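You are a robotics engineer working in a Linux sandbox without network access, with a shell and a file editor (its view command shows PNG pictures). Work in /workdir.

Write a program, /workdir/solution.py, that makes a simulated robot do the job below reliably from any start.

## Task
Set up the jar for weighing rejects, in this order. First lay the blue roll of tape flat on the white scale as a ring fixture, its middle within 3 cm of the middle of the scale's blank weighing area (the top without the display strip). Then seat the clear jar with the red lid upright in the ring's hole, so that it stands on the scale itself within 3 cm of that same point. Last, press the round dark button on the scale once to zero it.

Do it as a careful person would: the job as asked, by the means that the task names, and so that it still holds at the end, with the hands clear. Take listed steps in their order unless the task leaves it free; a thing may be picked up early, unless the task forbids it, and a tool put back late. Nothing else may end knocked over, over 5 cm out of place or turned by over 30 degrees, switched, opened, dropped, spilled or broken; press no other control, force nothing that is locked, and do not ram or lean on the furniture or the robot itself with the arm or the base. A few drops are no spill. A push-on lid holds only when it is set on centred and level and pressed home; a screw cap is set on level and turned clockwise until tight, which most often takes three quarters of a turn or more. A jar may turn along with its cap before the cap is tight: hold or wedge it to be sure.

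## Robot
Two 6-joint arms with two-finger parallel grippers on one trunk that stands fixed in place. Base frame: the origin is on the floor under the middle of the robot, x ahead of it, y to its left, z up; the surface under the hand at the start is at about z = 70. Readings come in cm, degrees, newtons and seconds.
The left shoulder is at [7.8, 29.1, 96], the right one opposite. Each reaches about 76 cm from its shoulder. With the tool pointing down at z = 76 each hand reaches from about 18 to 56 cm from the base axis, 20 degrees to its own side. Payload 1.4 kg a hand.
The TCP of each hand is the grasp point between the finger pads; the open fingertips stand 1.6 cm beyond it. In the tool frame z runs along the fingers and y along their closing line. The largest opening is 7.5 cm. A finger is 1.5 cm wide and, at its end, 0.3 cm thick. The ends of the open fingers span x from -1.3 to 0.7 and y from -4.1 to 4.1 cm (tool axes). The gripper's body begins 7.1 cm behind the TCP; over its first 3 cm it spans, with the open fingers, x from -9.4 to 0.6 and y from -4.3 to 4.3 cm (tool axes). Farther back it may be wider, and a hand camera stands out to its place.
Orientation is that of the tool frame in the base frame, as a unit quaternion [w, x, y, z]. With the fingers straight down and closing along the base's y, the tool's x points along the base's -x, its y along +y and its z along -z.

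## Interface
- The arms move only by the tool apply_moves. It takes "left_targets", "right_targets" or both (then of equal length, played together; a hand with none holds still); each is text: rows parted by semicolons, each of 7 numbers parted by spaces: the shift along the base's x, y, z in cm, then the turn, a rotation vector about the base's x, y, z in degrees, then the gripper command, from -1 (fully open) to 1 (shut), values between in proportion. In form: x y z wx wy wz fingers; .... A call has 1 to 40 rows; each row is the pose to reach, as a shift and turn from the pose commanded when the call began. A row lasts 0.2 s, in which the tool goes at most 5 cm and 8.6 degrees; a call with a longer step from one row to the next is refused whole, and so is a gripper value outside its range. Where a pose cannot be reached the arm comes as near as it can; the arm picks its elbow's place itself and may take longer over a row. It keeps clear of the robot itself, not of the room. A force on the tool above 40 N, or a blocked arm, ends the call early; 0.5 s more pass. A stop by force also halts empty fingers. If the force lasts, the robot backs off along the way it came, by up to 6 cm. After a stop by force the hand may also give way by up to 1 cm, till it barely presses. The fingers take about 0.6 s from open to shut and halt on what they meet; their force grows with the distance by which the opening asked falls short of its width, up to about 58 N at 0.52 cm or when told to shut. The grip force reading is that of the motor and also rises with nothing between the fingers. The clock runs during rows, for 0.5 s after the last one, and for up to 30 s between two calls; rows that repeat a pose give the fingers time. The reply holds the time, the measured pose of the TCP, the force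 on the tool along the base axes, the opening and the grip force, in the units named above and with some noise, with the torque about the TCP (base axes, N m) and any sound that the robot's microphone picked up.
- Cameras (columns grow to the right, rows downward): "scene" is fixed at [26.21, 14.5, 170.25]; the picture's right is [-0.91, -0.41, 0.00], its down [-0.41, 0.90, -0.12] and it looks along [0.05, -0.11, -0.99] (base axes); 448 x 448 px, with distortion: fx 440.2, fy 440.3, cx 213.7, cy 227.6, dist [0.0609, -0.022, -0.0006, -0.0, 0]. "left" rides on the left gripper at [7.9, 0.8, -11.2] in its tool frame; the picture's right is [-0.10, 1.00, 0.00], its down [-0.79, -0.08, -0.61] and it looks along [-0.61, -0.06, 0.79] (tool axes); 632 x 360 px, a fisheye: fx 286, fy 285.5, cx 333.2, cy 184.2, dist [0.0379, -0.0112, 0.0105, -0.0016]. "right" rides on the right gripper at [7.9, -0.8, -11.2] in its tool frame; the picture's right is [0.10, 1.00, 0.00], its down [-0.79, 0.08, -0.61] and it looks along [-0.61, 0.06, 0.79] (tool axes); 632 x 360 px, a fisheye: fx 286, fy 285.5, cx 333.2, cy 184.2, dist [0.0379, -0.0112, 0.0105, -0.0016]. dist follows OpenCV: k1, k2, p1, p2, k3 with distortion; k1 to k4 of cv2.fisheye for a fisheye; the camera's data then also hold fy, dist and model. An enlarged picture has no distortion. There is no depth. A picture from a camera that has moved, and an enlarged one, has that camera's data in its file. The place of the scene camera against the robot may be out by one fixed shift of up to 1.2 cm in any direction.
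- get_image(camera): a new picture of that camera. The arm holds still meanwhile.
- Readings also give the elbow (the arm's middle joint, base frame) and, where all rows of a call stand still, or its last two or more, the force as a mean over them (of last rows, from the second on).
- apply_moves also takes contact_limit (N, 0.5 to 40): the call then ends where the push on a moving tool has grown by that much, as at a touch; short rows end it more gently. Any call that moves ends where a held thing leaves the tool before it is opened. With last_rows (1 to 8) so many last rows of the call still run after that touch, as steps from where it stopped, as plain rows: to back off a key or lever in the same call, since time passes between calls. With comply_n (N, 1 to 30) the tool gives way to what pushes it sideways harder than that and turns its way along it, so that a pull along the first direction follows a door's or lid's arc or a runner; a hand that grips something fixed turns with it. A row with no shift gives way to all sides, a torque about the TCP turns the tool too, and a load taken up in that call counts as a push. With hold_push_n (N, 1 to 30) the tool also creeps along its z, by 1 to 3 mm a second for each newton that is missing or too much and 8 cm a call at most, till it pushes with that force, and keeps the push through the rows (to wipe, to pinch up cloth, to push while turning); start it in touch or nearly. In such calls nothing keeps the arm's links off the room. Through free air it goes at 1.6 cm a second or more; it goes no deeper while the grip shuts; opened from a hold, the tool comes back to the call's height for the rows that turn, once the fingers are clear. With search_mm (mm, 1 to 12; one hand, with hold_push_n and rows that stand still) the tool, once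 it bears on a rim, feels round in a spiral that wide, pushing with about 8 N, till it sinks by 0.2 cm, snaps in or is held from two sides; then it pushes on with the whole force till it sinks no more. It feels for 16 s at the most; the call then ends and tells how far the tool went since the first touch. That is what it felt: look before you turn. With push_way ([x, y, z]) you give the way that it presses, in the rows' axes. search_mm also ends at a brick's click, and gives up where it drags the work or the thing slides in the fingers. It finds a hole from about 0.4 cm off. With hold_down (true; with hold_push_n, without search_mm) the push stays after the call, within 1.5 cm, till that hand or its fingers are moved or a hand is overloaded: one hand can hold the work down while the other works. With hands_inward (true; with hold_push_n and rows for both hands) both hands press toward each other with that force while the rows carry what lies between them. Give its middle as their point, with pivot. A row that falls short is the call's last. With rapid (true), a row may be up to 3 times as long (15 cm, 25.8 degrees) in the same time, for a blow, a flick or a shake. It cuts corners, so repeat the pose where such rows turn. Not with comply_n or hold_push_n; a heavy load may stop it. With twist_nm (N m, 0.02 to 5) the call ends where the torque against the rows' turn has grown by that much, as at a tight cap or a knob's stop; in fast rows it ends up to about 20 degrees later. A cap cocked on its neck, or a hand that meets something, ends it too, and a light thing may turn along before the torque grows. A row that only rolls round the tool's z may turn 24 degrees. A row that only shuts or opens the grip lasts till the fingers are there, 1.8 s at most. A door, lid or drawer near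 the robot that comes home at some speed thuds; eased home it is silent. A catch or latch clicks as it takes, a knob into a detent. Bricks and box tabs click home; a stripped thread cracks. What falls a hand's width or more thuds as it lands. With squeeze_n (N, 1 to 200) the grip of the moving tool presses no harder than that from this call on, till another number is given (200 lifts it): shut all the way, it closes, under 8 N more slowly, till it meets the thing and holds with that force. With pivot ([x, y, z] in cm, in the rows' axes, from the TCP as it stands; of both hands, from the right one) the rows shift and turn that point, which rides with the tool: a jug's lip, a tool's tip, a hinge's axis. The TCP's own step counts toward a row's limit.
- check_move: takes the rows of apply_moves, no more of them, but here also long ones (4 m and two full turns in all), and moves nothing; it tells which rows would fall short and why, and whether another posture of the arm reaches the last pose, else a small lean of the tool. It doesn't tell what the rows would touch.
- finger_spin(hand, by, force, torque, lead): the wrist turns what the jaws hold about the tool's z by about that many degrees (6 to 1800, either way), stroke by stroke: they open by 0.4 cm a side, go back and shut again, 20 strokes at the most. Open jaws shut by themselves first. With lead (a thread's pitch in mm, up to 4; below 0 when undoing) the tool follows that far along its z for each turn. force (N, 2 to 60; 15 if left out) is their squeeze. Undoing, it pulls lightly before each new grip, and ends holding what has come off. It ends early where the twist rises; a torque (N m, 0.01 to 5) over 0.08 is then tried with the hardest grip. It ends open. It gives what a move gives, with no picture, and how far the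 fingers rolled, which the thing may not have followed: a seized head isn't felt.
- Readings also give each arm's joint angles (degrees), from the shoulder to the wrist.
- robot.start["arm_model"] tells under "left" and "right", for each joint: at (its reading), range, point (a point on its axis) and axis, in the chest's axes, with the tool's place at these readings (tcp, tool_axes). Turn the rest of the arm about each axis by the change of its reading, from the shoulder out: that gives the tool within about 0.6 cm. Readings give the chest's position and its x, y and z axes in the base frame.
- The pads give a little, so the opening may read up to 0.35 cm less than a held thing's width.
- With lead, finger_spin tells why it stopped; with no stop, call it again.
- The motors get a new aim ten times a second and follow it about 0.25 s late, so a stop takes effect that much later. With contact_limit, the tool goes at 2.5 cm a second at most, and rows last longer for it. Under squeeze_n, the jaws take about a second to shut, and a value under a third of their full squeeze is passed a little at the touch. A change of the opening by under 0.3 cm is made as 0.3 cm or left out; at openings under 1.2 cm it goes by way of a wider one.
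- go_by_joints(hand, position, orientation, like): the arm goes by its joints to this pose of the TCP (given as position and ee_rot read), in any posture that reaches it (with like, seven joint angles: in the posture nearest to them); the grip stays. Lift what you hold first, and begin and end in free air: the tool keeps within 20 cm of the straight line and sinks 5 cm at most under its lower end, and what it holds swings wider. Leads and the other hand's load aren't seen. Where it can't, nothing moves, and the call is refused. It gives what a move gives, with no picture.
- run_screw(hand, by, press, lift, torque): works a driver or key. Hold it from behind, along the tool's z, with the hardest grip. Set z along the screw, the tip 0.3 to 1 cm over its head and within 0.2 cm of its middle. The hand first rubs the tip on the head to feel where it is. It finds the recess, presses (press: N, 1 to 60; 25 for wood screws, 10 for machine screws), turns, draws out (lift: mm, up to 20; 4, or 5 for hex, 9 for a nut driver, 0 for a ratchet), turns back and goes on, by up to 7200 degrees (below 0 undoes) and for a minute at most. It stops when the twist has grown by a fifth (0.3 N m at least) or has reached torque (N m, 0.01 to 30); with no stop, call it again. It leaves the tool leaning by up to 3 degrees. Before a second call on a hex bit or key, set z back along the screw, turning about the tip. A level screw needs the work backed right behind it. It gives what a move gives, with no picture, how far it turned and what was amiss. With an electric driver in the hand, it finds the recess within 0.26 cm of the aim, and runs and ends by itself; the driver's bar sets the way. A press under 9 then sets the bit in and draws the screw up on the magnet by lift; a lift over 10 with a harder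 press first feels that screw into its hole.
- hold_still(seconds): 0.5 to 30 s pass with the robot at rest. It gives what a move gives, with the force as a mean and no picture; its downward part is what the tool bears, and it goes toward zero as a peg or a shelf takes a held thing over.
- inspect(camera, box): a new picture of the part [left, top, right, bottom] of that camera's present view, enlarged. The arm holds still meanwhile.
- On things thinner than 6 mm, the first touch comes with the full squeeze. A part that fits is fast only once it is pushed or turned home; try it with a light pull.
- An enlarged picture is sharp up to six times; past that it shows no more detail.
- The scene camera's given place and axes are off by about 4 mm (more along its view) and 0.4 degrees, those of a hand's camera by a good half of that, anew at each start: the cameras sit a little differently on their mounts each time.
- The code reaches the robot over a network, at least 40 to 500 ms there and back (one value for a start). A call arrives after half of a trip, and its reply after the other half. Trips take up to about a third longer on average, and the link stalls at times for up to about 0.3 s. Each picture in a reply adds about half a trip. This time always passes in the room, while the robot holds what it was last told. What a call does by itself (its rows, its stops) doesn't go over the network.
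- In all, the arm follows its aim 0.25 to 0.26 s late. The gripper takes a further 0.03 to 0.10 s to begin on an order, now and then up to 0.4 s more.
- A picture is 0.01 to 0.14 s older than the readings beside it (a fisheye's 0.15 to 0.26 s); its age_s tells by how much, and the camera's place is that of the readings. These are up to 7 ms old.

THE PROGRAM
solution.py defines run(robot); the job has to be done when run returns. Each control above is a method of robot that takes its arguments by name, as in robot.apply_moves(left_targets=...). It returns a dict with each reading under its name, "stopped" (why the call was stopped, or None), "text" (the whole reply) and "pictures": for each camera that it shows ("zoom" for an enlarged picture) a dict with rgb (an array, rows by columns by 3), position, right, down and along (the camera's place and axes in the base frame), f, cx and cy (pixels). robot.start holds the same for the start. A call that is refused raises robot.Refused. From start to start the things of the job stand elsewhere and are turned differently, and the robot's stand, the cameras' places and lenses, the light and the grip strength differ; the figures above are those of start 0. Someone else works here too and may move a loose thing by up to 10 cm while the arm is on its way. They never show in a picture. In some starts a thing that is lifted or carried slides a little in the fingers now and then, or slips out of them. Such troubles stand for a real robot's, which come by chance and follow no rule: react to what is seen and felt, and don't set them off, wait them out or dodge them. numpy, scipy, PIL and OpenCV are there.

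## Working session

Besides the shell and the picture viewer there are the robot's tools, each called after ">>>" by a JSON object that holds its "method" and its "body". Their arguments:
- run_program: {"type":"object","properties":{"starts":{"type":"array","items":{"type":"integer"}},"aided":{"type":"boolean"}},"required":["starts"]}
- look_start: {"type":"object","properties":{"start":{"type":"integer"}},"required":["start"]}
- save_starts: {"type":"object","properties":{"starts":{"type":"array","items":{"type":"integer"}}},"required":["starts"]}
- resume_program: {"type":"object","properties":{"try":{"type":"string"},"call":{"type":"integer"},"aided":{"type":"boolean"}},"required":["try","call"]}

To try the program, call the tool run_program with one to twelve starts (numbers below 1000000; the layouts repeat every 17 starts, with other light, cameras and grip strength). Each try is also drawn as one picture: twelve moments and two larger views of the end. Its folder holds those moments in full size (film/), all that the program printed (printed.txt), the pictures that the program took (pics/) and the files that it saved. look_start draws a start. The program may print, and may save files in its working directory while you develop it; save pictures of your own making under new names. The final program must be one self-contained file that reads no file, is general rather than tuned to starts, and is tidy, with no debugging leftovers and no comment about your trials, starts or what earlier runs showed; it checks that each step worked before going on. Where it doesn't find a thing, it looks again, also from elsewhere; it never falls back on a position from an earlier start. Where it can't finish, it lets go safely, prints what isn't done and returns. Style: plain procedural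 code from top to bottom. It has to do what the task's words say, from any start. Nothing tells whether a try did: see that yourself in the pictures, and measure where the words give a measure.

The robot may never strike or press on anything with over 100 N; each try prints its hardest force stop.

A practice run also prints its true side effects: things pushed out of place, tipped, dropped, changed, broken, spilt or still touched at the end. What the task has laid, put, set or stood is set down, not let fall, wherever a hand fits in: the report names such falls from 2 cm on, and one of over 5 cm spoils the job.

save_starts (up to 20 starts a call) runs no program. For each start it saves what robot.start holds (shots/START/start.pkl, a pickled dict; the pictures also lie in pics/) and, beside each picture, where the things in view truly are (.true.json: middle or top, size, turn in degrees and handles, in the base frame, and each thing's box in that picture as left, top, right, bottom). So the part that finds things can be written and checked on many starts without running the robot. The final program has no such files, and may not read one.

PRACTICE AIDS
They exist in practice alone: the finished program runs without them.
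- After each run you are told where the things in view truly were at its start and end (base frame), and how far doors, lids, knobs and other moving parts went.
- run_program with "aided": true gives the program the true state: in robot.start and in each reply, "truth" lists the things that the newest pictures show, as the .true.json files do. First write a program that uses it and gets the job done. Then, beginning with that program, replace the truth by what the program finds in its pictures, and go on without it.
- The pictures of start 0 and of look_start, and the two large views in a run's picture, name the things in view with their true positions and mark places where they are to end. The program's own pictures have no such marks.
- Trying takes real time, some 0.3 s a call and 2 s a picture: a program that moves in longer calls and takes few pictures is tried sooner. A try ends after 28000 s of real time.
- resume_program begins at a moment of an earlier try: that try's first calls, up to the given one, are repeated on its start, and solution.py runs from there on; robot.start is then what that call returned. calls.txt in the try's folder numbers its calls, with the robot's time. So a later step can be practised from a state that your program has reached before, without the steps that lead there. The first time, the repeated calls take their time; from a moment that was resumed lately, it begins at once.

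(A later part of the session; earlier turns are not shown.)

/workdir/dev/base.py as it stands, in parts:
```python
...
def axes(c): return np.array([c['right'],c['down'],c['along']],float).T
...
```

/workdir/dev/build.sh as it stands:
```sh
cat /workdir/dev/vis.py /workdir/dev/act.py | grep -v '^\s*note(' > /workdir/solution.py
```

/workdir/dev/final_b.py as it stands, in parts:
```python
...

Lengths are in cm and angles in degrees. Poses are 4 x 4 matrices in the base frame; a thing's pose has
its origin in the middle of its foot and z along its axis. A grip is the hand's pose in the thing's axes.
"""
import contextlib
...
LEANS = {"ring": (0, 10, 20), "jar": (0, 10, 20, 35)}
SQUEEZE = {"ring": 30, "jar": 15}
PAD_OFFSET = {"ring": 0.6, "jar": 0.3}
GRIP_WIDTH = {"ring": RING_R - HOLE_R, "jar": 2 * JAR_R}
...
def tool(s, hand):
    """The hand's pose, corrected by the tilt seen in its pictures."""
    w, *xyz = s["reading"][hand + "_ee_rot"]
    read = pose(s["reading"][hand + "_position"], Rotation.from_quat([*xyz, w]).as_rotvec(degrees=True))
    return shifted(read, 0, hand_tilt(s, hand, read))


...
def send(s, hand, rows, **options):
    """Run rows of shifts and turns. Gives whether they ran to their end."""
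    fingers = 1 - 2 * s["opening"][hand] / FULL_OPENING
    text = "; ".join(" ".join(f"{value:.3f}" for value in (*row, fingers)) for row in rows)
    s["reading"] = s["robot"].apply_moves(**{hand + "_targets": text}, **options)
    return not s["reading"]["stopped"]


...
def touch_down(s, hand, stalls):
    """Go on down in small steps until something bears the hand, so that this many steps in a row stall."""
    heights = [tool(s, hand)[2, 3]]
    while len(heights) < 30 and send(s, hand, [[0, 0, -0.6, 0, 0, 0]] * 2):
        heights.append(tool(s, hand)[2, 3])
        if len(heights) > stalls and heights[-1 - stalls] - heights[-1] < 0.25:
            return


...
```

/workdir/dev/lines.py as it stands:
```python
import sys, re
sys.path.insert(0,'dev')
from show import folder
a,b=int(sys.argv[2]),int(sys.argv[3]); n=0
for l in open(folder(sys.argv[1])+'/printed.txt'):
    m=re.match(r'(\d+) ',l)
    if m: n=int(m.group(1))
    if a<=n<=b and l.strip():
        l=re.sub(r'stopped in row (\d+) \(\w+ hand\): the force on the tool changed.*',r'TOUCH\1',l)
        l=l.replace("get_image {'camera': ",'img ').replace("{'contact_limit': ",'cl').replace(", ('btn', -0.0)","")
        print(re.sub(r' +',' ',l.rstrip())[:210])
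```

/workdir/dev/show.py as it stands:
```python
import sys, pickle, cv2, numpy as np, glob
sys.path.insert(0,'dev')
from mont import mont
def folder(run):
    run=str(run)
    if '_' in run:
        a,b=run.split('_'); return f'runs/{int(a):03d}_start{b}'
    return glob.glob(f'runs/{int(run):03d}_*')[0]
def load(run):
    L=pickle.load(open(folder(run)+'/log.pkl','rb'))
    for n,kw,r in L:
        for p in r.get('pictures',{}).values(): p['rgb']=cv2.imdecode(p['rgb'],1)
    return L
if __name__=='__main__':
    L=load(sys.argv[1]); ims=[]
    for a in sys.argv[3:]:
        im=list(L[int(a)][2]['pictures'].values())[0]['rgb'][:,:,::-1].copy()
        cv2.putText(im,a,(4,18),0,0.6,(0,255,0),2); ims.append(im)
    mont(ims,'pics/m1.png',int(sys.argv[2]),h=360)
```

```bash
cd /workdir && cp dev/final_b.py solution.py && python dev/summ.py 35 | cut -c1-900; python dev/lines.py 35_220 68 97 | grep -v -E "weak|plan|leaning" | cut -c1-190
```

```text
035_start220 206 calls 216s 0.4@73.0 0.5@76.2 d0.2 Done. 61 STOP the held thing left the tool;  | 61 let  jar [15.6  6.2 -4. ] tilt 90 | 62 MOVED  jar [3.9 7.4 0. ] tilt 90 | 69 MOVED  jar [-1.  -1.7  0. ] tilt 90 | 71 MOVED  jar [-1.5 -2.5  0. ] tilt 90 | 87 held  jar tilt 90 | 102 let  jar [-0.5 -0.1 -0.1] tilt 91 | 118 held  jar tilt 91 | 193 click
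035_start221 115 calls 142s 0.1@73.0 0.5@76.2 d0.4 Done. 102 click
68 img 'right'} [('tape', [42.0, 2.4, 73.0], 0), (' jar', [50.7, 32.1, 73.2], 90)]
 * lying [52.01 31.85 72.84] [55.52 30.05 72.84] 90 0.37 0.233
 * lying [52.08 31.97 72.83] [55.53 30.05 72.84] 90 0.368 0.232
 * right [-0.56 -0.98 0. ] {'scale': (([40.79, 1.83, 69.76]), -1.0, 0.8), 'ring': (([42.81, 2.26, 71.56]), 0, 0.97), 'jar': (([48.24, 34.12, 72.83]), 90, 0)}
69 t74.7 l 9 by [ 20.26 0.26 -8.17 1.95 -1. -37.44 -1. ] -> [51.79 31.67 88.5 ] F [-10.5, -2.1, -0.5] op 7.51 0.0
70 img 'left'} [('tape', [42.0, 2.4, 73.0], 0), (' jar', [49.6, 30.2, 73.2], 90)]
 * lying [50.13 31.3 73.07] [53.51 29.25 73.07] 90 0.071 0.314
 * lying [50.13 31.3 73.07] [53.51 29.25 73.07] 90 0.071 0.314
 * lying [50.13 31.3 73.07] [53.51 29.25 73.07] 90 0.071 0.314
 * left [1.48 2.54 0. ] {'scale': (([40.01, 2.09, 69.92]), -0.3, 0.63), 'ring': (([42.01, 2.48, 71.72]), 0, 0.98), 'jar': (([46.38, 33.59, 73.07]), 90, 0)}
71 t76.7 l 4 by [-1.4 -0.52 -6.23 0.04 2.78 6.5 -1. ] -> [50.26 31.36 81.54] F [1.9, -0.4, 0.6] op 7.51 0.1
72 img 'left'} [('tape', [42.0, 2.4, 73.0], 0), (' jar', [48.1, 27.7, 73.2], 90)]
 * lying [48.13 27.59 72.95] [51.72 25.95 72.95] 90 0.148 0.347
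 * lying [48.13 27.59 72.95] [51.72 25.95 72.95] 90 0.148 0.347
 * left [1.87 2.68 0. ] {'scale': (([40.04, 2.18, 69.74]), 0.1, 0.67), 'ring': (([42.08, 2.41, 71.54]), 0, 0.96), 'jar': (([44.12, 29.42, 72.95]), 90, 0)}
73 t78.6 l 4 by [ 0. 0. 4.46 0. 0. 0. -1. ] -> [49.98 31.45 84.84] F [10.9, -0.5, -0.7] op 7.51 0.0
74 t80.5 l 7 by [-18.98 0.55 10.16 -0.76 -1.94 31.49 -1. ] -> [31.35 32.04 95.73] F [3.5, 0.3, 0.2] op 7.51 0.0
75 img 'scene'} [('tape', [42.0, 2.4, 73.0], 0), (' jar', [48.1, 27.7, 73.2], 90)]
 * scene {'scale': (([39.71, 2.18, 69.97]), -0.5, 0.91), 'ring': (([41.73, 2.6 , 71.77]), 0, 0.96)}
76 img 'left'} [('tape', [42.0, 2.4, 73.0], 0), (' jar', [48.1, 27.7, 73.2], 90)]
 * lying [48.48 27.87 73.03] [51.63 25.49 73.03] 90 0.109 0.182
 * left [1.53 2.66 0. ] {'scale': (([40.03, 1.71, 69.71]), 0.1, 0.88), 'ring': (([42.11, 2.13, 71.51]), 0, 0.88), 'jar': (([44.96, 30.52, 73.03]), 90, 0)}
77 img 'right'} [('tape', [42.0, 2.4, 73.0], 0), (' jar', [48.1, 27.7, 73.2], 90)]
 * lying [49.58 27.85 72.82] [52.88 25.68 72.82] 90 0.328 0.109
 * lying [49.58 27.85 72.82] [52.88 25.68 72.82] 90 0.328 0.109
 * lying [49.58 27.85 72.82] [52.88 25.68 72.82] 90 0.328 0.109
 * lying [49.58 27.85 72.82] [52.88 25.68 72.82] 90 0.328 0.109
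 * right [-0.55 -0.96 0. ] {'scale': (([40.77, 1.83, 69.75]), -1.0, 0.8), 'ring': (([42.8 , 2.26, 71.55]), 0, 0.99), 'jar': (([45.9 , 30.27, 72.82]), 90, 0)}
78 t87.1 l 8 by [ 17.37 -4.35 -8.7 1.53 -0.1 -36.74 -1. ] -> [48.5 27.87 87.46] F [-6.0, 2.1, 0.1] op 7.51 0.1
79 img 'left'} [('tape', [42.0, 2.4, 73.0], 0), (' jar', [48.1, 27.7, 73.2], 90)]
 * lying [48.08 27.66 73.07] [51.43 25.57 73.07] 90 0.063 0.296
 * lying [48.08 27.53 73.05] [51.51 25.56 73.05] 90 0.057 0.324
 * left [1.66 2.83 0. ] {'scale': (([39.72, 1.74, 69.87]), -0.5, 0.56), 'ring': (([41.79, 2.17, 71.67]), 0, 0.99), 'jar': (([44.27, 29.72, 73.05]), 90, 0)}
80 t88.8 l 3 by [-0.16 -0.49 -5.21 -0.4 0.64 6.13 -1. ] -> [48.54 27.36 82.5 ] F [0.1, 0.5, 1.5] op 7.51 0.1
81 img 'left'} [('tape', [42.0, 2.4, 73.0], 0), (' jar', [48.1, 27.7, 73.2], 90)]
 * lying [48.07 27.64 73.13] [51.43 25.55 73.13] 90 0.06 0.313
 * lying [48.08 27.47 73.09] [51.52 25.54 73.09] 90 0.048 0.31
 * lying [48.08 27.47 73.09] [51.52 25.54 73.09] 90 0.048 0.31
 * lying [48.08 27.47 73.09] [51.52 25.54 73.09] 90 0.048 0.31
 * left [1.4 2.96 0. ] {'scale': (([39.8 , 1.5 , 70.03]), -0.5, 0.61), 'ring': (([41.86, 2.07, 71.83]), 0, 0.99), 'jar': (([44.24, 29.63, 73.09]), 90, 0)}
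82 t90.2 l 2 by [-0.2 -0.04 -2.11 0.08 0.03 1.3 -1. ] -> [48.32 27.26 80.29] F [-0.4, 0.8, 1.1] op 7.51 0.1
83 img 'left'} [('tape', [42.0, 2.4, 73.0], 0), (' jar', [48.1, 27.7, 73.2], 90)]
 * lying [48.11 27.73 73.11] [51.48 25.66 73.11] 90 0.105 0.315
 * lying [47.94 27.45 73.13] [51.5 25.75 73.13] 90 0.138 0.343
 * left [1.96 2.89 0. ] {'scale': (([39.83, 1.9 , 69.73]), -0.1, 0.61), 'ring': (([41.91, 2.13, 71.53]), 0, 0.97), 'jar': (([43.97, 29.34, 73.13]), 90, 0)}
84 t91.5 l 2 by [-0.11 0.06 -0.86 -0.62 0.25 3.8 -1. ] -> [48.19 27.19 79.37] F [-2.9, -0.8, 0.7] op 7.51 0.0
85 t93.4 l 7 by [ 0.02 0.13 -3.39 -0.19 -0.37 0.27 -1. ] -> [48.29 27.36 76.03] F [1.8, -0.6, 1.8] op 7.51 0.1
86 t95.2 l 6 by [-0.08 -0.04 -2.9 -0.14 0.32 -0.08 -1. ] -> [48.21 27.33 73.11] F [-0.5, 0.5, 0.8] op 7.51 0.0
 * before grip [-0. 0.01 -0.02]
87 t97.6 l 4 by [ 0. 0. 0. 0. 0. 0. -0.52] {'squeeze_n': 15} -> [48.07 27.3 72.93] F [-3.7, -0.1, 1.8] op 6.29 14.3
88 img 'left'} [('tape', [42.0, 2.4, 73.0], 0), (' jar', [47.9, 27.3, 73.2], 90)]
 * held jar 4.581485968470407
89 t99.0 l 4 by [ 0. 0. 2.37 0. 0. 0. -0.52] -> [47.44 27.41 74.09] F [0.9, -0.4, -2.5] op 6.29 14.3
90 img 'left'} [('tape', [42.0, 2.4, 73.0], 0), (' jar', [47.3, 27.4, 74.3], 91)]
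 * held jar 4.581485968470407
91 t100.8 l 6 by [ 0.9 0.11 1.21 0.82 -2.59 -27.45 -0.52] -> [48.6 27.62 75.53] F [3.7, -1.1, -1.5] op 6.29 15.0
92 img 'left'} [('tape', [42.0, 2.4, 73.0], 0), (' jar', [48.4, 27.9, 75.7], 90)]
 * held jar 4.581485968470407
93 t102.7 l 6 by [ -0. 0.13 -0.23 1.67 -0.94 -28.16 -0.52] -> [48.45 27.78 75.34] F [5.5, -0.7, -1.7] op 6.29 14.4
94 img 'left'} [('tape', [42.0, 2.4, 73.0], 0), (' jar', [48.4, 28.1, 75.4], 90)]
 * held jar 4.581485968470407
95 t103.7 l 2 by [ 0.15 -0.03 -0.54 0.51 -0.38 -0.18 -0.52] -> [48.87 27.63 75.28] F [1.0, 0.3, -0.3] op 6.29 14.9
96 img 'left'} [('tape', [42.0, 2.4, 73.0], 0), (' jar', [48.8, 27.9, 75.4], 90)]
 * held jar 4.581485968470407
97 t104.7 l 2 by [-0.27 0.12 -1.38 0.34 0.52 0.61 -0.52] -> [49.03 27.62 74.49] F [0.7, -0.5, 2.0] op 6.29 14.3
```

```bash
cd /workdir && python - <<'E'
import pickle, numpy as np, json
from PIL import Image
L=pickle.load(open('runs/035_start220/log.pkl','rb')); last=None
for i,(n,kw,r) in enumerate(L):
    for t in r.get('truth',[]):
        if t['name']=='desk lamp':
            if last is None or np.linalg.norm(np.subtract(t['centre'],last))>0.15: print(i,n,t['centre'],t.get('size'),r.get('left_position'),r.get('left_wrist_force'))
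            last=t['centre']
for t in L[0][2]['truth']:
    if 'lamp' in t['name']: print(t)
ims=[]
for k in ('076','082','084','085'):
    j=json.load(open(f'runs/034_start220/pics/{k}_left.json')); print(k,np.round(j['position'],1))
    ims.append(Image.open(f'runs/034_start220/pics/{k}_left.png').convert('RGB'))
m=Image.new('RGB',(1264,720))
for i,im in enumerate(ims): m.paste(im,(632*(i%2),360*(i//2)))
m.save('pics/m1.png')
E
python dev/lines.py 35_220 50 64 | grep -v -E "weak|plan|leaning|lying" | cut -c1-190
```

```text
0 start [62.5, 31.6, 92.8] [17.0, 37.4, 45.6] [30.42, 13.91, 101.32] [-0.7, 0.5, 1.1]
69 apply_moves [64.9, 30.6, 92.8] [17.0, 37.4, 45.6] [51.79, 31.67, 88.5] [-10.5, -2.1, -0.5]
71 apply_moves [63.7, 30.8, 92.8] [17.0, 37.4, 45.6] [50.26, 31.36, 81.54] [1.9, -0.4, 0.6]
142 apply_moves [64.4, 30.3, 92.7] [17.0, 37.4, 45.6] [50.23, 27.56, 89.69] [-12.5, 1.0, -2.1]
144 apply_moves [63.7, 30.6, 92.8] [17.0, 37.4, 45.6] [50.72, 27.49, 83.97] [4.0, -0.3, 1.7]
{'name': 'desk lamp', 'centre': [62.5, 31.6, 92.8], 'size': [17.0, 37.4, 45.6], 'yaw': 20.0, 'tilt': 0, 'foot_top_z': [70.0, 115.6]}
076 [24.5 23.2 92.8]
082 [24.5 23.2 85.6]
084 [24.2 23.3 88.4]
085 [24.2 23.3 88.4]
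50 t49.1 l 3 by [ 0.09 -0.81 -4.97 -0.39 0.07 -0.21 -1. ] -> [31.68 18.08 84.12] F [0.5, -0.8, 1.1] op 7.51 0.1
51 img 'left'} [('tape', [42.0, 2.4, 73.0], 0), (' jar', [31.8, 18.5, 74.4], 0)]
 * left [1.8 2.3 0. ] {'scale': (([39.75, 1.19, 69.85]), -0.5, 0.48), 'ring': (([41.82, 1.62, 71.65]), 0, 0.47), 'jar': (([31.6 , 17.89, 69.85]), 0, 0.78)}
52 t50.5 l 2 by [-0.34 -0.04 -1.97 -0.11 0.52 0.37 -1. ] -> [31.25 18.06 82.08] F [2.9, -0.7, 1.2] op 7.51 0.1
53 img 'left'} [('tape', [42.0, 2.4, 73.0], 0), (' jar', [31.8, 18.5, 74.4], 0)]
 * left [1.82 2.4 0. ] {'scale': (([39.73, 1.1 , 69.86]), -0.4, 0.48), 'ring': (([41.8 , 1.54, 71.66]), 0, 0.41), 'jar': (([31.56, 17.85, 69.86]), 0, 0.81)}
54 t51.7 l 2 by [ 0.05 -0.07 -0.92 -0.12 -0.29 0.16 -1. ] -> [31.36 18.02 81.23] F [0.2, 0.1, 1.7] op 7.51 0.1
55 t53.7 l 7 by [-0.06 -0.03 -3.52 -0.1 -0.18 0.16 -1. ] -> [31.36 17.92 77.69] F [-0.4, 0.7, 2.4] op 7.51 0.0
56 t55.5 l 6 by [-0.06 0.07 -2.83 0.25 0.2 -0.32 -1. ] -> [31.23 17.96 74.82] F [-0.8, 0.9, 1.7] op 7.51 0.0
 * before grip [-0.07 -0.04 -0.04]
57 t57.6 l 4 by [ 0. 0. 0. 0. 0. 0. -0.52] {'squeeze_n': 15} -> [31.14 17.96 74.65] F [0.4, 0.7, 2.6] op 6.18 10.2
58 img 'left'} [('tape', [42.0, 2.4, 73.0], 0), (' jar', [31.7, 18.3, 74.4], 0)]
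 * held jar 5.09369049162955
59 t59.2 l 5 by [ 0. 0. 3.4 0. 0. 0. -0.52] -> [30.66 18.19 77.47] F [-0.4, 0.5, -2.9] op 6.18 10.8
60 img 'left'} [('tape', [42.0, 2.4, 73.0], 0), (' jar', [31.2, 18.5, 77.2], 1)]
 * held jar 5.0436904916295395
61 t61.5 l 7 by [ 3.06 -4. 2.42 -0.52 -0.91 -3.84 -0.52] -> [34.14 14.07 80.45] F [0.0, 0.3, -1.3] op 5.71 0.1 stopped in row 7 (left hand): the held thing left the tool; the commanded pose 
62 t63.1 l 4 by [ 0. 0. 0. 0. 0. 0. -1.] -> [34.13 14.05 80.45] F [1.2, -0.4, 0.4] op 7.51 0.1
63 t64.3 l 3 by [ 0. 0. 2. 0. 0. 0. -1.] -> [33.85 14.2 81.85] F [-0.1, 0.4, -1.6] op 7.51 0.0
64 t65.6 l 4 by [ 0. 0. 4.15 0. 0. 0. -1. ] -> [33.87 14.23 86.06] F [0.4, -0.7, -1.6] op 7.51 0.1
```

View /workdir/pics/m1.png

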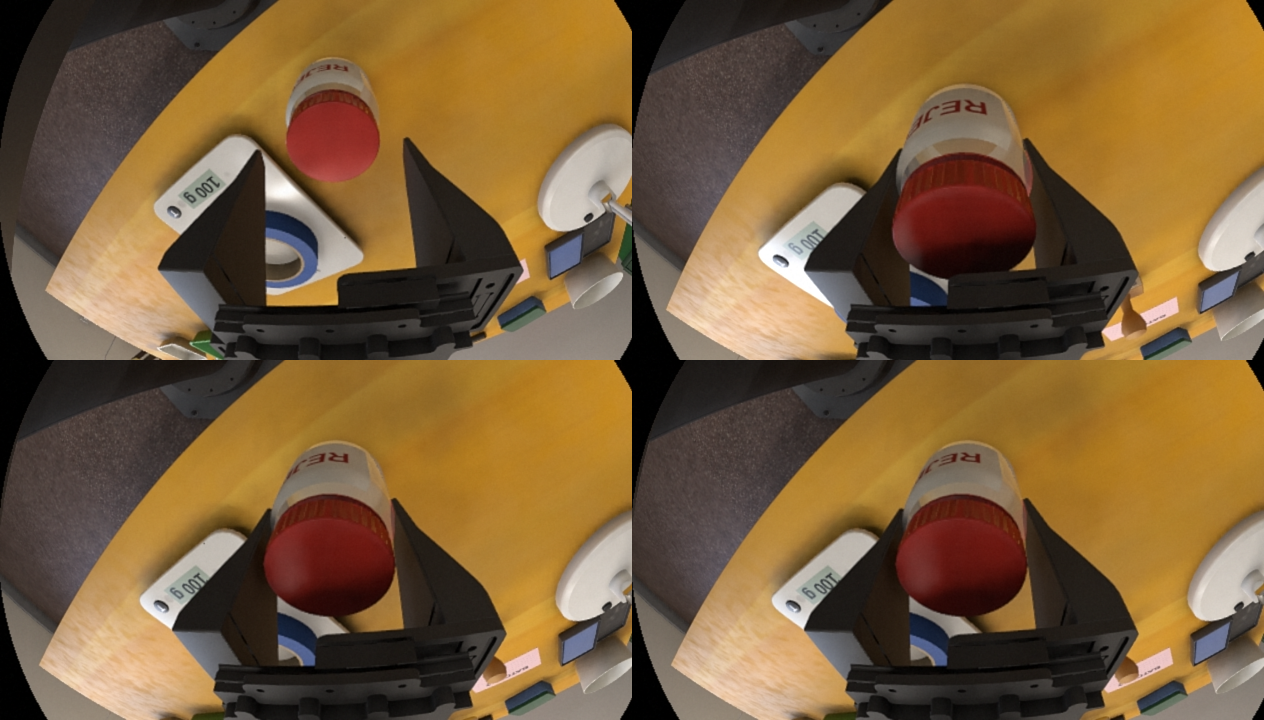

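```bash
cd /workdir && cat > solution.py <<'E'
def run(robot):
    r = robot.start
    print(r.get("text", "")[:400])
    for i in range(22):
        r = robot.apply_moves(left_targets="0 0 -0.6 0 0 0 -0.52; 0 0 -0.6 0 0 0 -0.52")
        t = [(t["centre"], t["tilt"]) for t in r.get("truth", []) if t["name"] == "reject jar"]
        print(i, r["left_position"], r["left_wrist_force"], r["left_opening"], r["left_gripper_force"], t, (r["stopped"] or "")[:70])
        if r["stopped"]:
            break
E
```

```text
(no output)
```

>>> {"method": "resume_program", "body": {"try": "034_start220", "call": 75, "aided": true}}

```text
start 220: the program ran to its end; ended at 90 s after 18 calls; force stops 1, the hardest at 43 N; side effects: pick jar is still touched; pick jar/cap is still touched; picture: runs/036_start220/film.png
truly, at the start (base frame, cm): masking tape middle [32.2, -29.0, 71.2], turned -48.0 degrees; kitchen scale pan top [41.8, 2.0, 71.8], turned -90.0 degrees; reject jar middle [31.8, 18.5, 74.4], turned -78.0 degrees; kitchen scale tare button middle [31.4, -3.5, 71.9], slid to -0.0 (shut 0.0, open 0.2); jar lid middle [31.8, 18.5, 78.4], turned -78.0 degrees; kitchen scale middle [40.0, 2.0, 70.9], turned -90.0 degrees; rubber stamp middle [58.0, 22.0, 73.4], turned -95.0 degrees; desk lamp middle [62.5, 31.6, 92.8], turned 20.0 degrees
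truly, at the end (base frame, cm): masking tape middle [41.8, 2.4, 73.0], turned 11.0 degrees; kitchen scale pan top [41.8, 2.0, 71.8], turned -90.0 degrees; reject jar middle [31.3, 18.6, 74.5], turned -75.0 degrees; kitchen scale tare button middle [31.4, -3.5, 71.9], slid to -0.0 (shut 0.0, open 0.2); jar lid middle [31.5, 18.5, 78.5], turned -75.0 degrees; kitchen scale middle [40.0, 2.0, 70.9], turned -90.0 degrees; rubber stamp middle [58.0, 22.0, 73.4], turned -95.0 degrees; desk lamp middle [62.5, 31.6, 92.8], turned 20.0 degrees; green parts tray middle [61.5, -31.0, 71.7], turned 84.0 degrees; desk lamp switch middle [64.4, 40.0, 72.2], slid to -0.0 (shut 0.0, open 0.2); white parts tray middle [60.5, -50.0, 71.5], turned 93.0 degrees; index card middle [74.0, 23.0, 70.0], turned -88.0 degrees
truly, parts that move: kitchen scale tare button slides from 0 (shut) to 2 (open) mm: -0 at the start, -0 to -0 on the way, -0 at the end; desk lamp switch slides from 0 (shut) to 2 (open) mm: -0 at the start, -0 to -0 on the way, -0 at the end
taken
0 [31.0, 18.09, 77.34] [-1.3, 0.9, 0.9] 6.18 9.9 [([31.7, 18.5, 75.6], 3)] 
1 [31.19, 18.02, 76.9] [0.6, 0.1, 1.0] 6.18 10.3 [([31.9, 18.4, 75.1], 3)] 
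2 [31.18, 18.02, 76.32] [0.1, -0.7, 1.0] 6.18 10.6 [([31.8, 18.4, 74.5], 3)] 
3 [31.17, 18.02, 76.25] [-1.0, 0.6, 5.8] 6.18 10.4 [([31.9, 18.4, 74.5], 3)] 
4 [31.46, 17.91, 75.96] [-1.3, 1.4, 9.1] 6.15 9.2 [([32.1, 18.3, 74.4], 0)] 
5 [31.45, 17.93, 75.89] [-1.5, 1.6, 13.3] 6.15 9.4 [([32.1, 18.3, 74.4], 0)] 
6 [31.49, 17.9, 75.42] [-1.7, 1.8, 13.2] 6.15 8.8 [([32.1, 18.3, 74.4], 0)] 
7 [31.49, 17.91, 75.37] [-2.4, 2.0, 19.0] 6.15 16.7 [([32.1, 18.3, 74.4], 0)] 
8 [31.47, 17.9, 75.28] [-4.0, 1.9, 23.7] 6.15 16.9 [([32.1, 18.3, 74.4], 0)] 
9 [31.53, 17.89, 74.71] [-1.1, 0.4, 22.9] 6.15 16.4 [([32.1, 18.3, 74.4], 0)] 
10 [31.53, 17.84, 74.01] [-1.2, 0.4, 22.2] 6.12 15.7 [([32.1, 18.2, 74.4], 0)] 
11 [31.56, 17.83, 73.3] [-0.2, 0.4, 21.9] 6.12 16.1 [([32.1, 18.2, 74.4], 0)] 
12 [31.59, 17.8, 72.75] [-0.5, 0.7, 21.1] 6.12 16.5 [([32.1, 18.2, 74.4], 0)] 
13 [31.6, 17.81, 72.44] [-1.7, 1.3, 25.8] 6.12 15.5 [([32.2, 18.2, 74.4], 0)] 
14 [31.62, 17.8, 72.38] [-3.1, 1.3, 30.6] 6.12 15.6 [([32.2, 18.2, 74.4], 0)] 
15 [31.45, 17.87, 72.1] [-1.8, 3.3, 34.1] 6.12 15.7 [([32.2, 18.2, 74.4], 0)] 
16 [31.46, 17.86, 72.04] [-3.3, 1.1, 36.6] 6.12 15.4 [([32.2, 18.2, 74.4], 1)] 
17 [30.7, 18.28, 72.76] [-0.5, 1.0, 6.1] 6.12 15.3 [([31.3, 18.6, 74.5], 3)] stopped in row 2 (left hand): the force on the tool passed its limit a
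```

```bash
cd /workdir && cp dev/final_b.py solution.py && cat $(ls -d runs/036*)/printed.txt | cut -c1-200
```

```text
taken
0 [31.0, 18.09, 77.34] [-1.3, 0.9, 0.9] 6.18 9.9 [([31.7, 18.5, 75.6], 3)] 
1 [31.19, 18.02, 76.9] [0.6, 0.1, 1.0] 6.18 10.3 [([31.9, 18.4, 75.1], 3)] 
2 [31.18, 18.02, 76.32] [0.1, -0.7, 1.0] 6.18 10.6 [([31.8, 18.4, 74.5], 3)] 
3 [31.17, 18.02, 76.25] [-1.0, 0.6, 5.8] 6.18 10.4 [([31.9, 18.4, 74.5], 3)] 
4 [31.46, 17.91, 75.96] [-1.3, 1.4, 9.1] 6.15 9.2 [([32.1, 18.3, 74.4], 0)] 
5 [31.45, 17.93, 75.89] [-1.5, 1.6, 13.3] 6.15 9.4 [([32.1, 18.3, 74.4], 0)] 
6 [31.49, 17.9, 75.42] [-1.7, 1.8, 13.2] 6.15 8.8 [([32.1, 18.3, 74.4], 0)] 
7 [31.49, 17.91, 75.37] [-2.4, 2.0, 19.0] 6.15 16.7 [([32.1, 18.3, 74.4], 0)] 
8 [31.47, 17.9, 75.28] [-4.0, 1.9, 23.7] 6.15 16.9 [([32.1, 18.3, 74.4], 0)] 
9 [31.53, 17.89, 74.71] [-1.1, 0.4, 22.9] 6.15 16.4 [([32.1, 18.3, 74.4], 0)] 
10 [31.53, 17.84, 74.01] [-1.2, 0.4, 22.2] 6.12 15.7 [([32.1, 18.2, 74.4], 0)] 
11 [31.56, 17.83, 73.3] [-0.2, 0.4, 21.9] 6.12 16.1 [([32.1, 18.2, 74.4], 0)] 
12 [31.59, 17.8, 72.75] [-0.5, 0.7, 21.1] 6.12 16.5 [([32.1, 18.2, 74.4], 0)] 
13 [31.6, 17.81, 72.44] [-1.7, 1.3, 25.8] 6.12 15.5 [([32.2, 18.2, 74.4], 0)] 
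14 [31.62, 17.8, 72.38] [-3.1, 1.3, 30.6] 6.12 15.6 [([32.2, 18.2, 74.4], 0)] 
15 [31.45, 17.87, 72.1] [-1.8, 3.3, 34.1] 6.12 15.7 [([32.2, 18.2, 74.4], 0)] 
16 [31.46, 17.86, 72.04] [-3.3, 1.1, 36.6] 6.12 15.4 [([32.2, 18.2, 74.4], 1)] 
17 [30.7, 18.28, 72.76] [-0.5, 1.0, 6.1] 6.12 15.3 [([31.3, 18.6, 74.5], 3)] stopped in row 2 (left hand): the force on the tool passed its limit a
```

```bash
cd /workdir && cat > dev/t_fz.py <<'E'
import sys, glob, pickle, numpy as np
free=[]; seqs=[]
for d in sorted(glob.glob('runs/0*_start*')):
    if int(d[5:8])<21: continue
    try: L = pickle.load(open(d + '/log.pkl', 'rb'))
    except Exception: continue
    cur=[]
    for i,(nm,kw,r) in enumerate(L):
        if nm!='apply_moves': continue
        h='left' if 'left_targets' in kw else 'right'
        rows=np.array([x.split() for x in kw[h+'_targets'].split(';')],float)
        if rows[-1,2]<-0.4 and r[h+'_opening']>7.3 and r[h+'_position'][2]>78 and r[h+'_position'][2]<86 and np.hypot(*rows[-1,:2])<1.5: free.append(r[h+'_wrist_force'][2])
        if len(rows)==2 and np.allclose(rows[-1,:6],[0,0,-.6,0,0,0]) and rows[-1,6]<0.9: cur.append((r[h+'_position'][2],r[h+'_wrist_force'][2]))
        elif cur: seqs.append((d[5:],i,np.array(cur))); cur=[]
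print('free',len(free),np.percentile(free,[0,1,50,99,100]))
print(len(seqs),'lengths',np.bincount([len(s[2]) for s in seqs]))
for d,i,a in seqs:
    if len(a)>4 or a[:,1].max()>12: print(d,i,'z',np.round(a[:,0],1).tolist(),'F',np.round(a[:,1]).astype(int).tolist())
E
python dev/t_fz.py | cut -c1-260 | head -50
```

```text
free 365 [-2.1   -1.108  1.4    3.1    3.6  ]
156 lengths [ 0 56 85 12  1  0  0  2]
021_start16 164 z [80.4, 79.9, 79.2, 78.8, 78.8, 78.7, 78.6] F [1, 2, 3, 2, 4, 4, 6]
031_start69 68 z [78.4, 78.2, 77.4, 76.8, 76.7, 76.7, 76.6] F [0, 2, 1, 2, 5, 10, 14]
```

```bash
cd /workdir && python - <<'E'
p='dev/act.py'; t=open(p).read()
old='''    """Go on down in small steps until something bears the hand, so that this many steps in a row stall."""
    heights = [tool(s, hand)[2, 3]]
    while len(heights) < 30 and send(s, hand, [[0, 0, -0.6, 0, 0, 0]] * 2):
        heights.append(tool(s, hand)[2, 3])
        if len(heights) > stalls and heights[-1 - stalls] - heights[-1] < 0.25:
            return
'''
new='''    """Go on down in small steps until something bears the hand: it pushes back, or this many steps in a row stall."""
    heights = [tool(s, hand)[2, 3]]
    while len(heights) < 30 and send(s, hand, [[0, 0, -0.6, 0, 0, 0]] * 2):
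        heights.append(tool(s, hand)[2, 3])
        stalled = len(heights) > stalls and heights[-1 - stalls] - heights[-1] < 0.25
        if stalled or s["reading"][hand + "_wrist_force"][2] > TOUCH_FORCE:
            return
'''
assert old in t; open(p,'w').write(t.replace(old,new))
p='dev/vis.py'; t=open(p).read()
old='''SQUEEZE = {"ring": 30, "jar": 15}
'''
new='''SQUEEZE, TOUCH_FORCE = {"ring": 30, "jar": 15}, 10
'''
assert old in t; t=t.replace(old,new)
old='''Lengths are in cm and angles in degrees. Poses are 4 x 4 matrices in the base frame; a thing's pose has
its origin in the middle of its foot and z along its axis. A grip is the hand's pose in the thing's axes.
'''
new='''Lengths are in cm, angles in degrees and forces in N. Poses are 4 x 4 matrices in the base frame; a thing's pose
has its origin in the middle of its foot and z along its axis. A grip is the hand's pose in the thing's axes.
'''
assert old in t; open(p,'w').write(t.replace(old,new))
E
sh dev/build.sh && awk 'length>120' solution.py; python -c "import solution" && cp solution.py dev/final_c.py && diff dev/final_b.py solution.py
```

```text
3,4c3,4
< Lengths are in cm and angles in degrees. Poses are 4 x 4 matrices in the base frame; a thing's pose has
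< its origin in the middle of its foot and z along its axis. A grip is the hand's pose in the thing's axes.
---
> Lengths are in cm, angles in degrees and forces in N. Poses are 4 x 4 matrices in the base frame; a thing's pose
> has its origin in the middle of its foot and z along its axis. A grip is the hand's pose in the thing's axes.
39c39
< SQUEEZE = {"ring": 30, "jar": 15}
---
> SQUEEZE, TOUCH_FORCE = {"ring": 30, "jar": 15}, 10
552c552
<     """Go on down in small steps until something bears the hand, so that this many steps in a row stall."""
---
>     """Go on down in small steps until something bears the hand: it pushes back, or this many steps in a row stall."""
556c556,557
<         if len(heights) > stalls and heights[-1 - stalls] - heights[-1] < 0.25:
---
>         stalled = len(heights) > stalls and heights[-1 - stalls] - heights[-1] < 0.25
>         if stalled or s["reading"][hand + "_wrist_force"][2] > TOUCH_FORCE:
```

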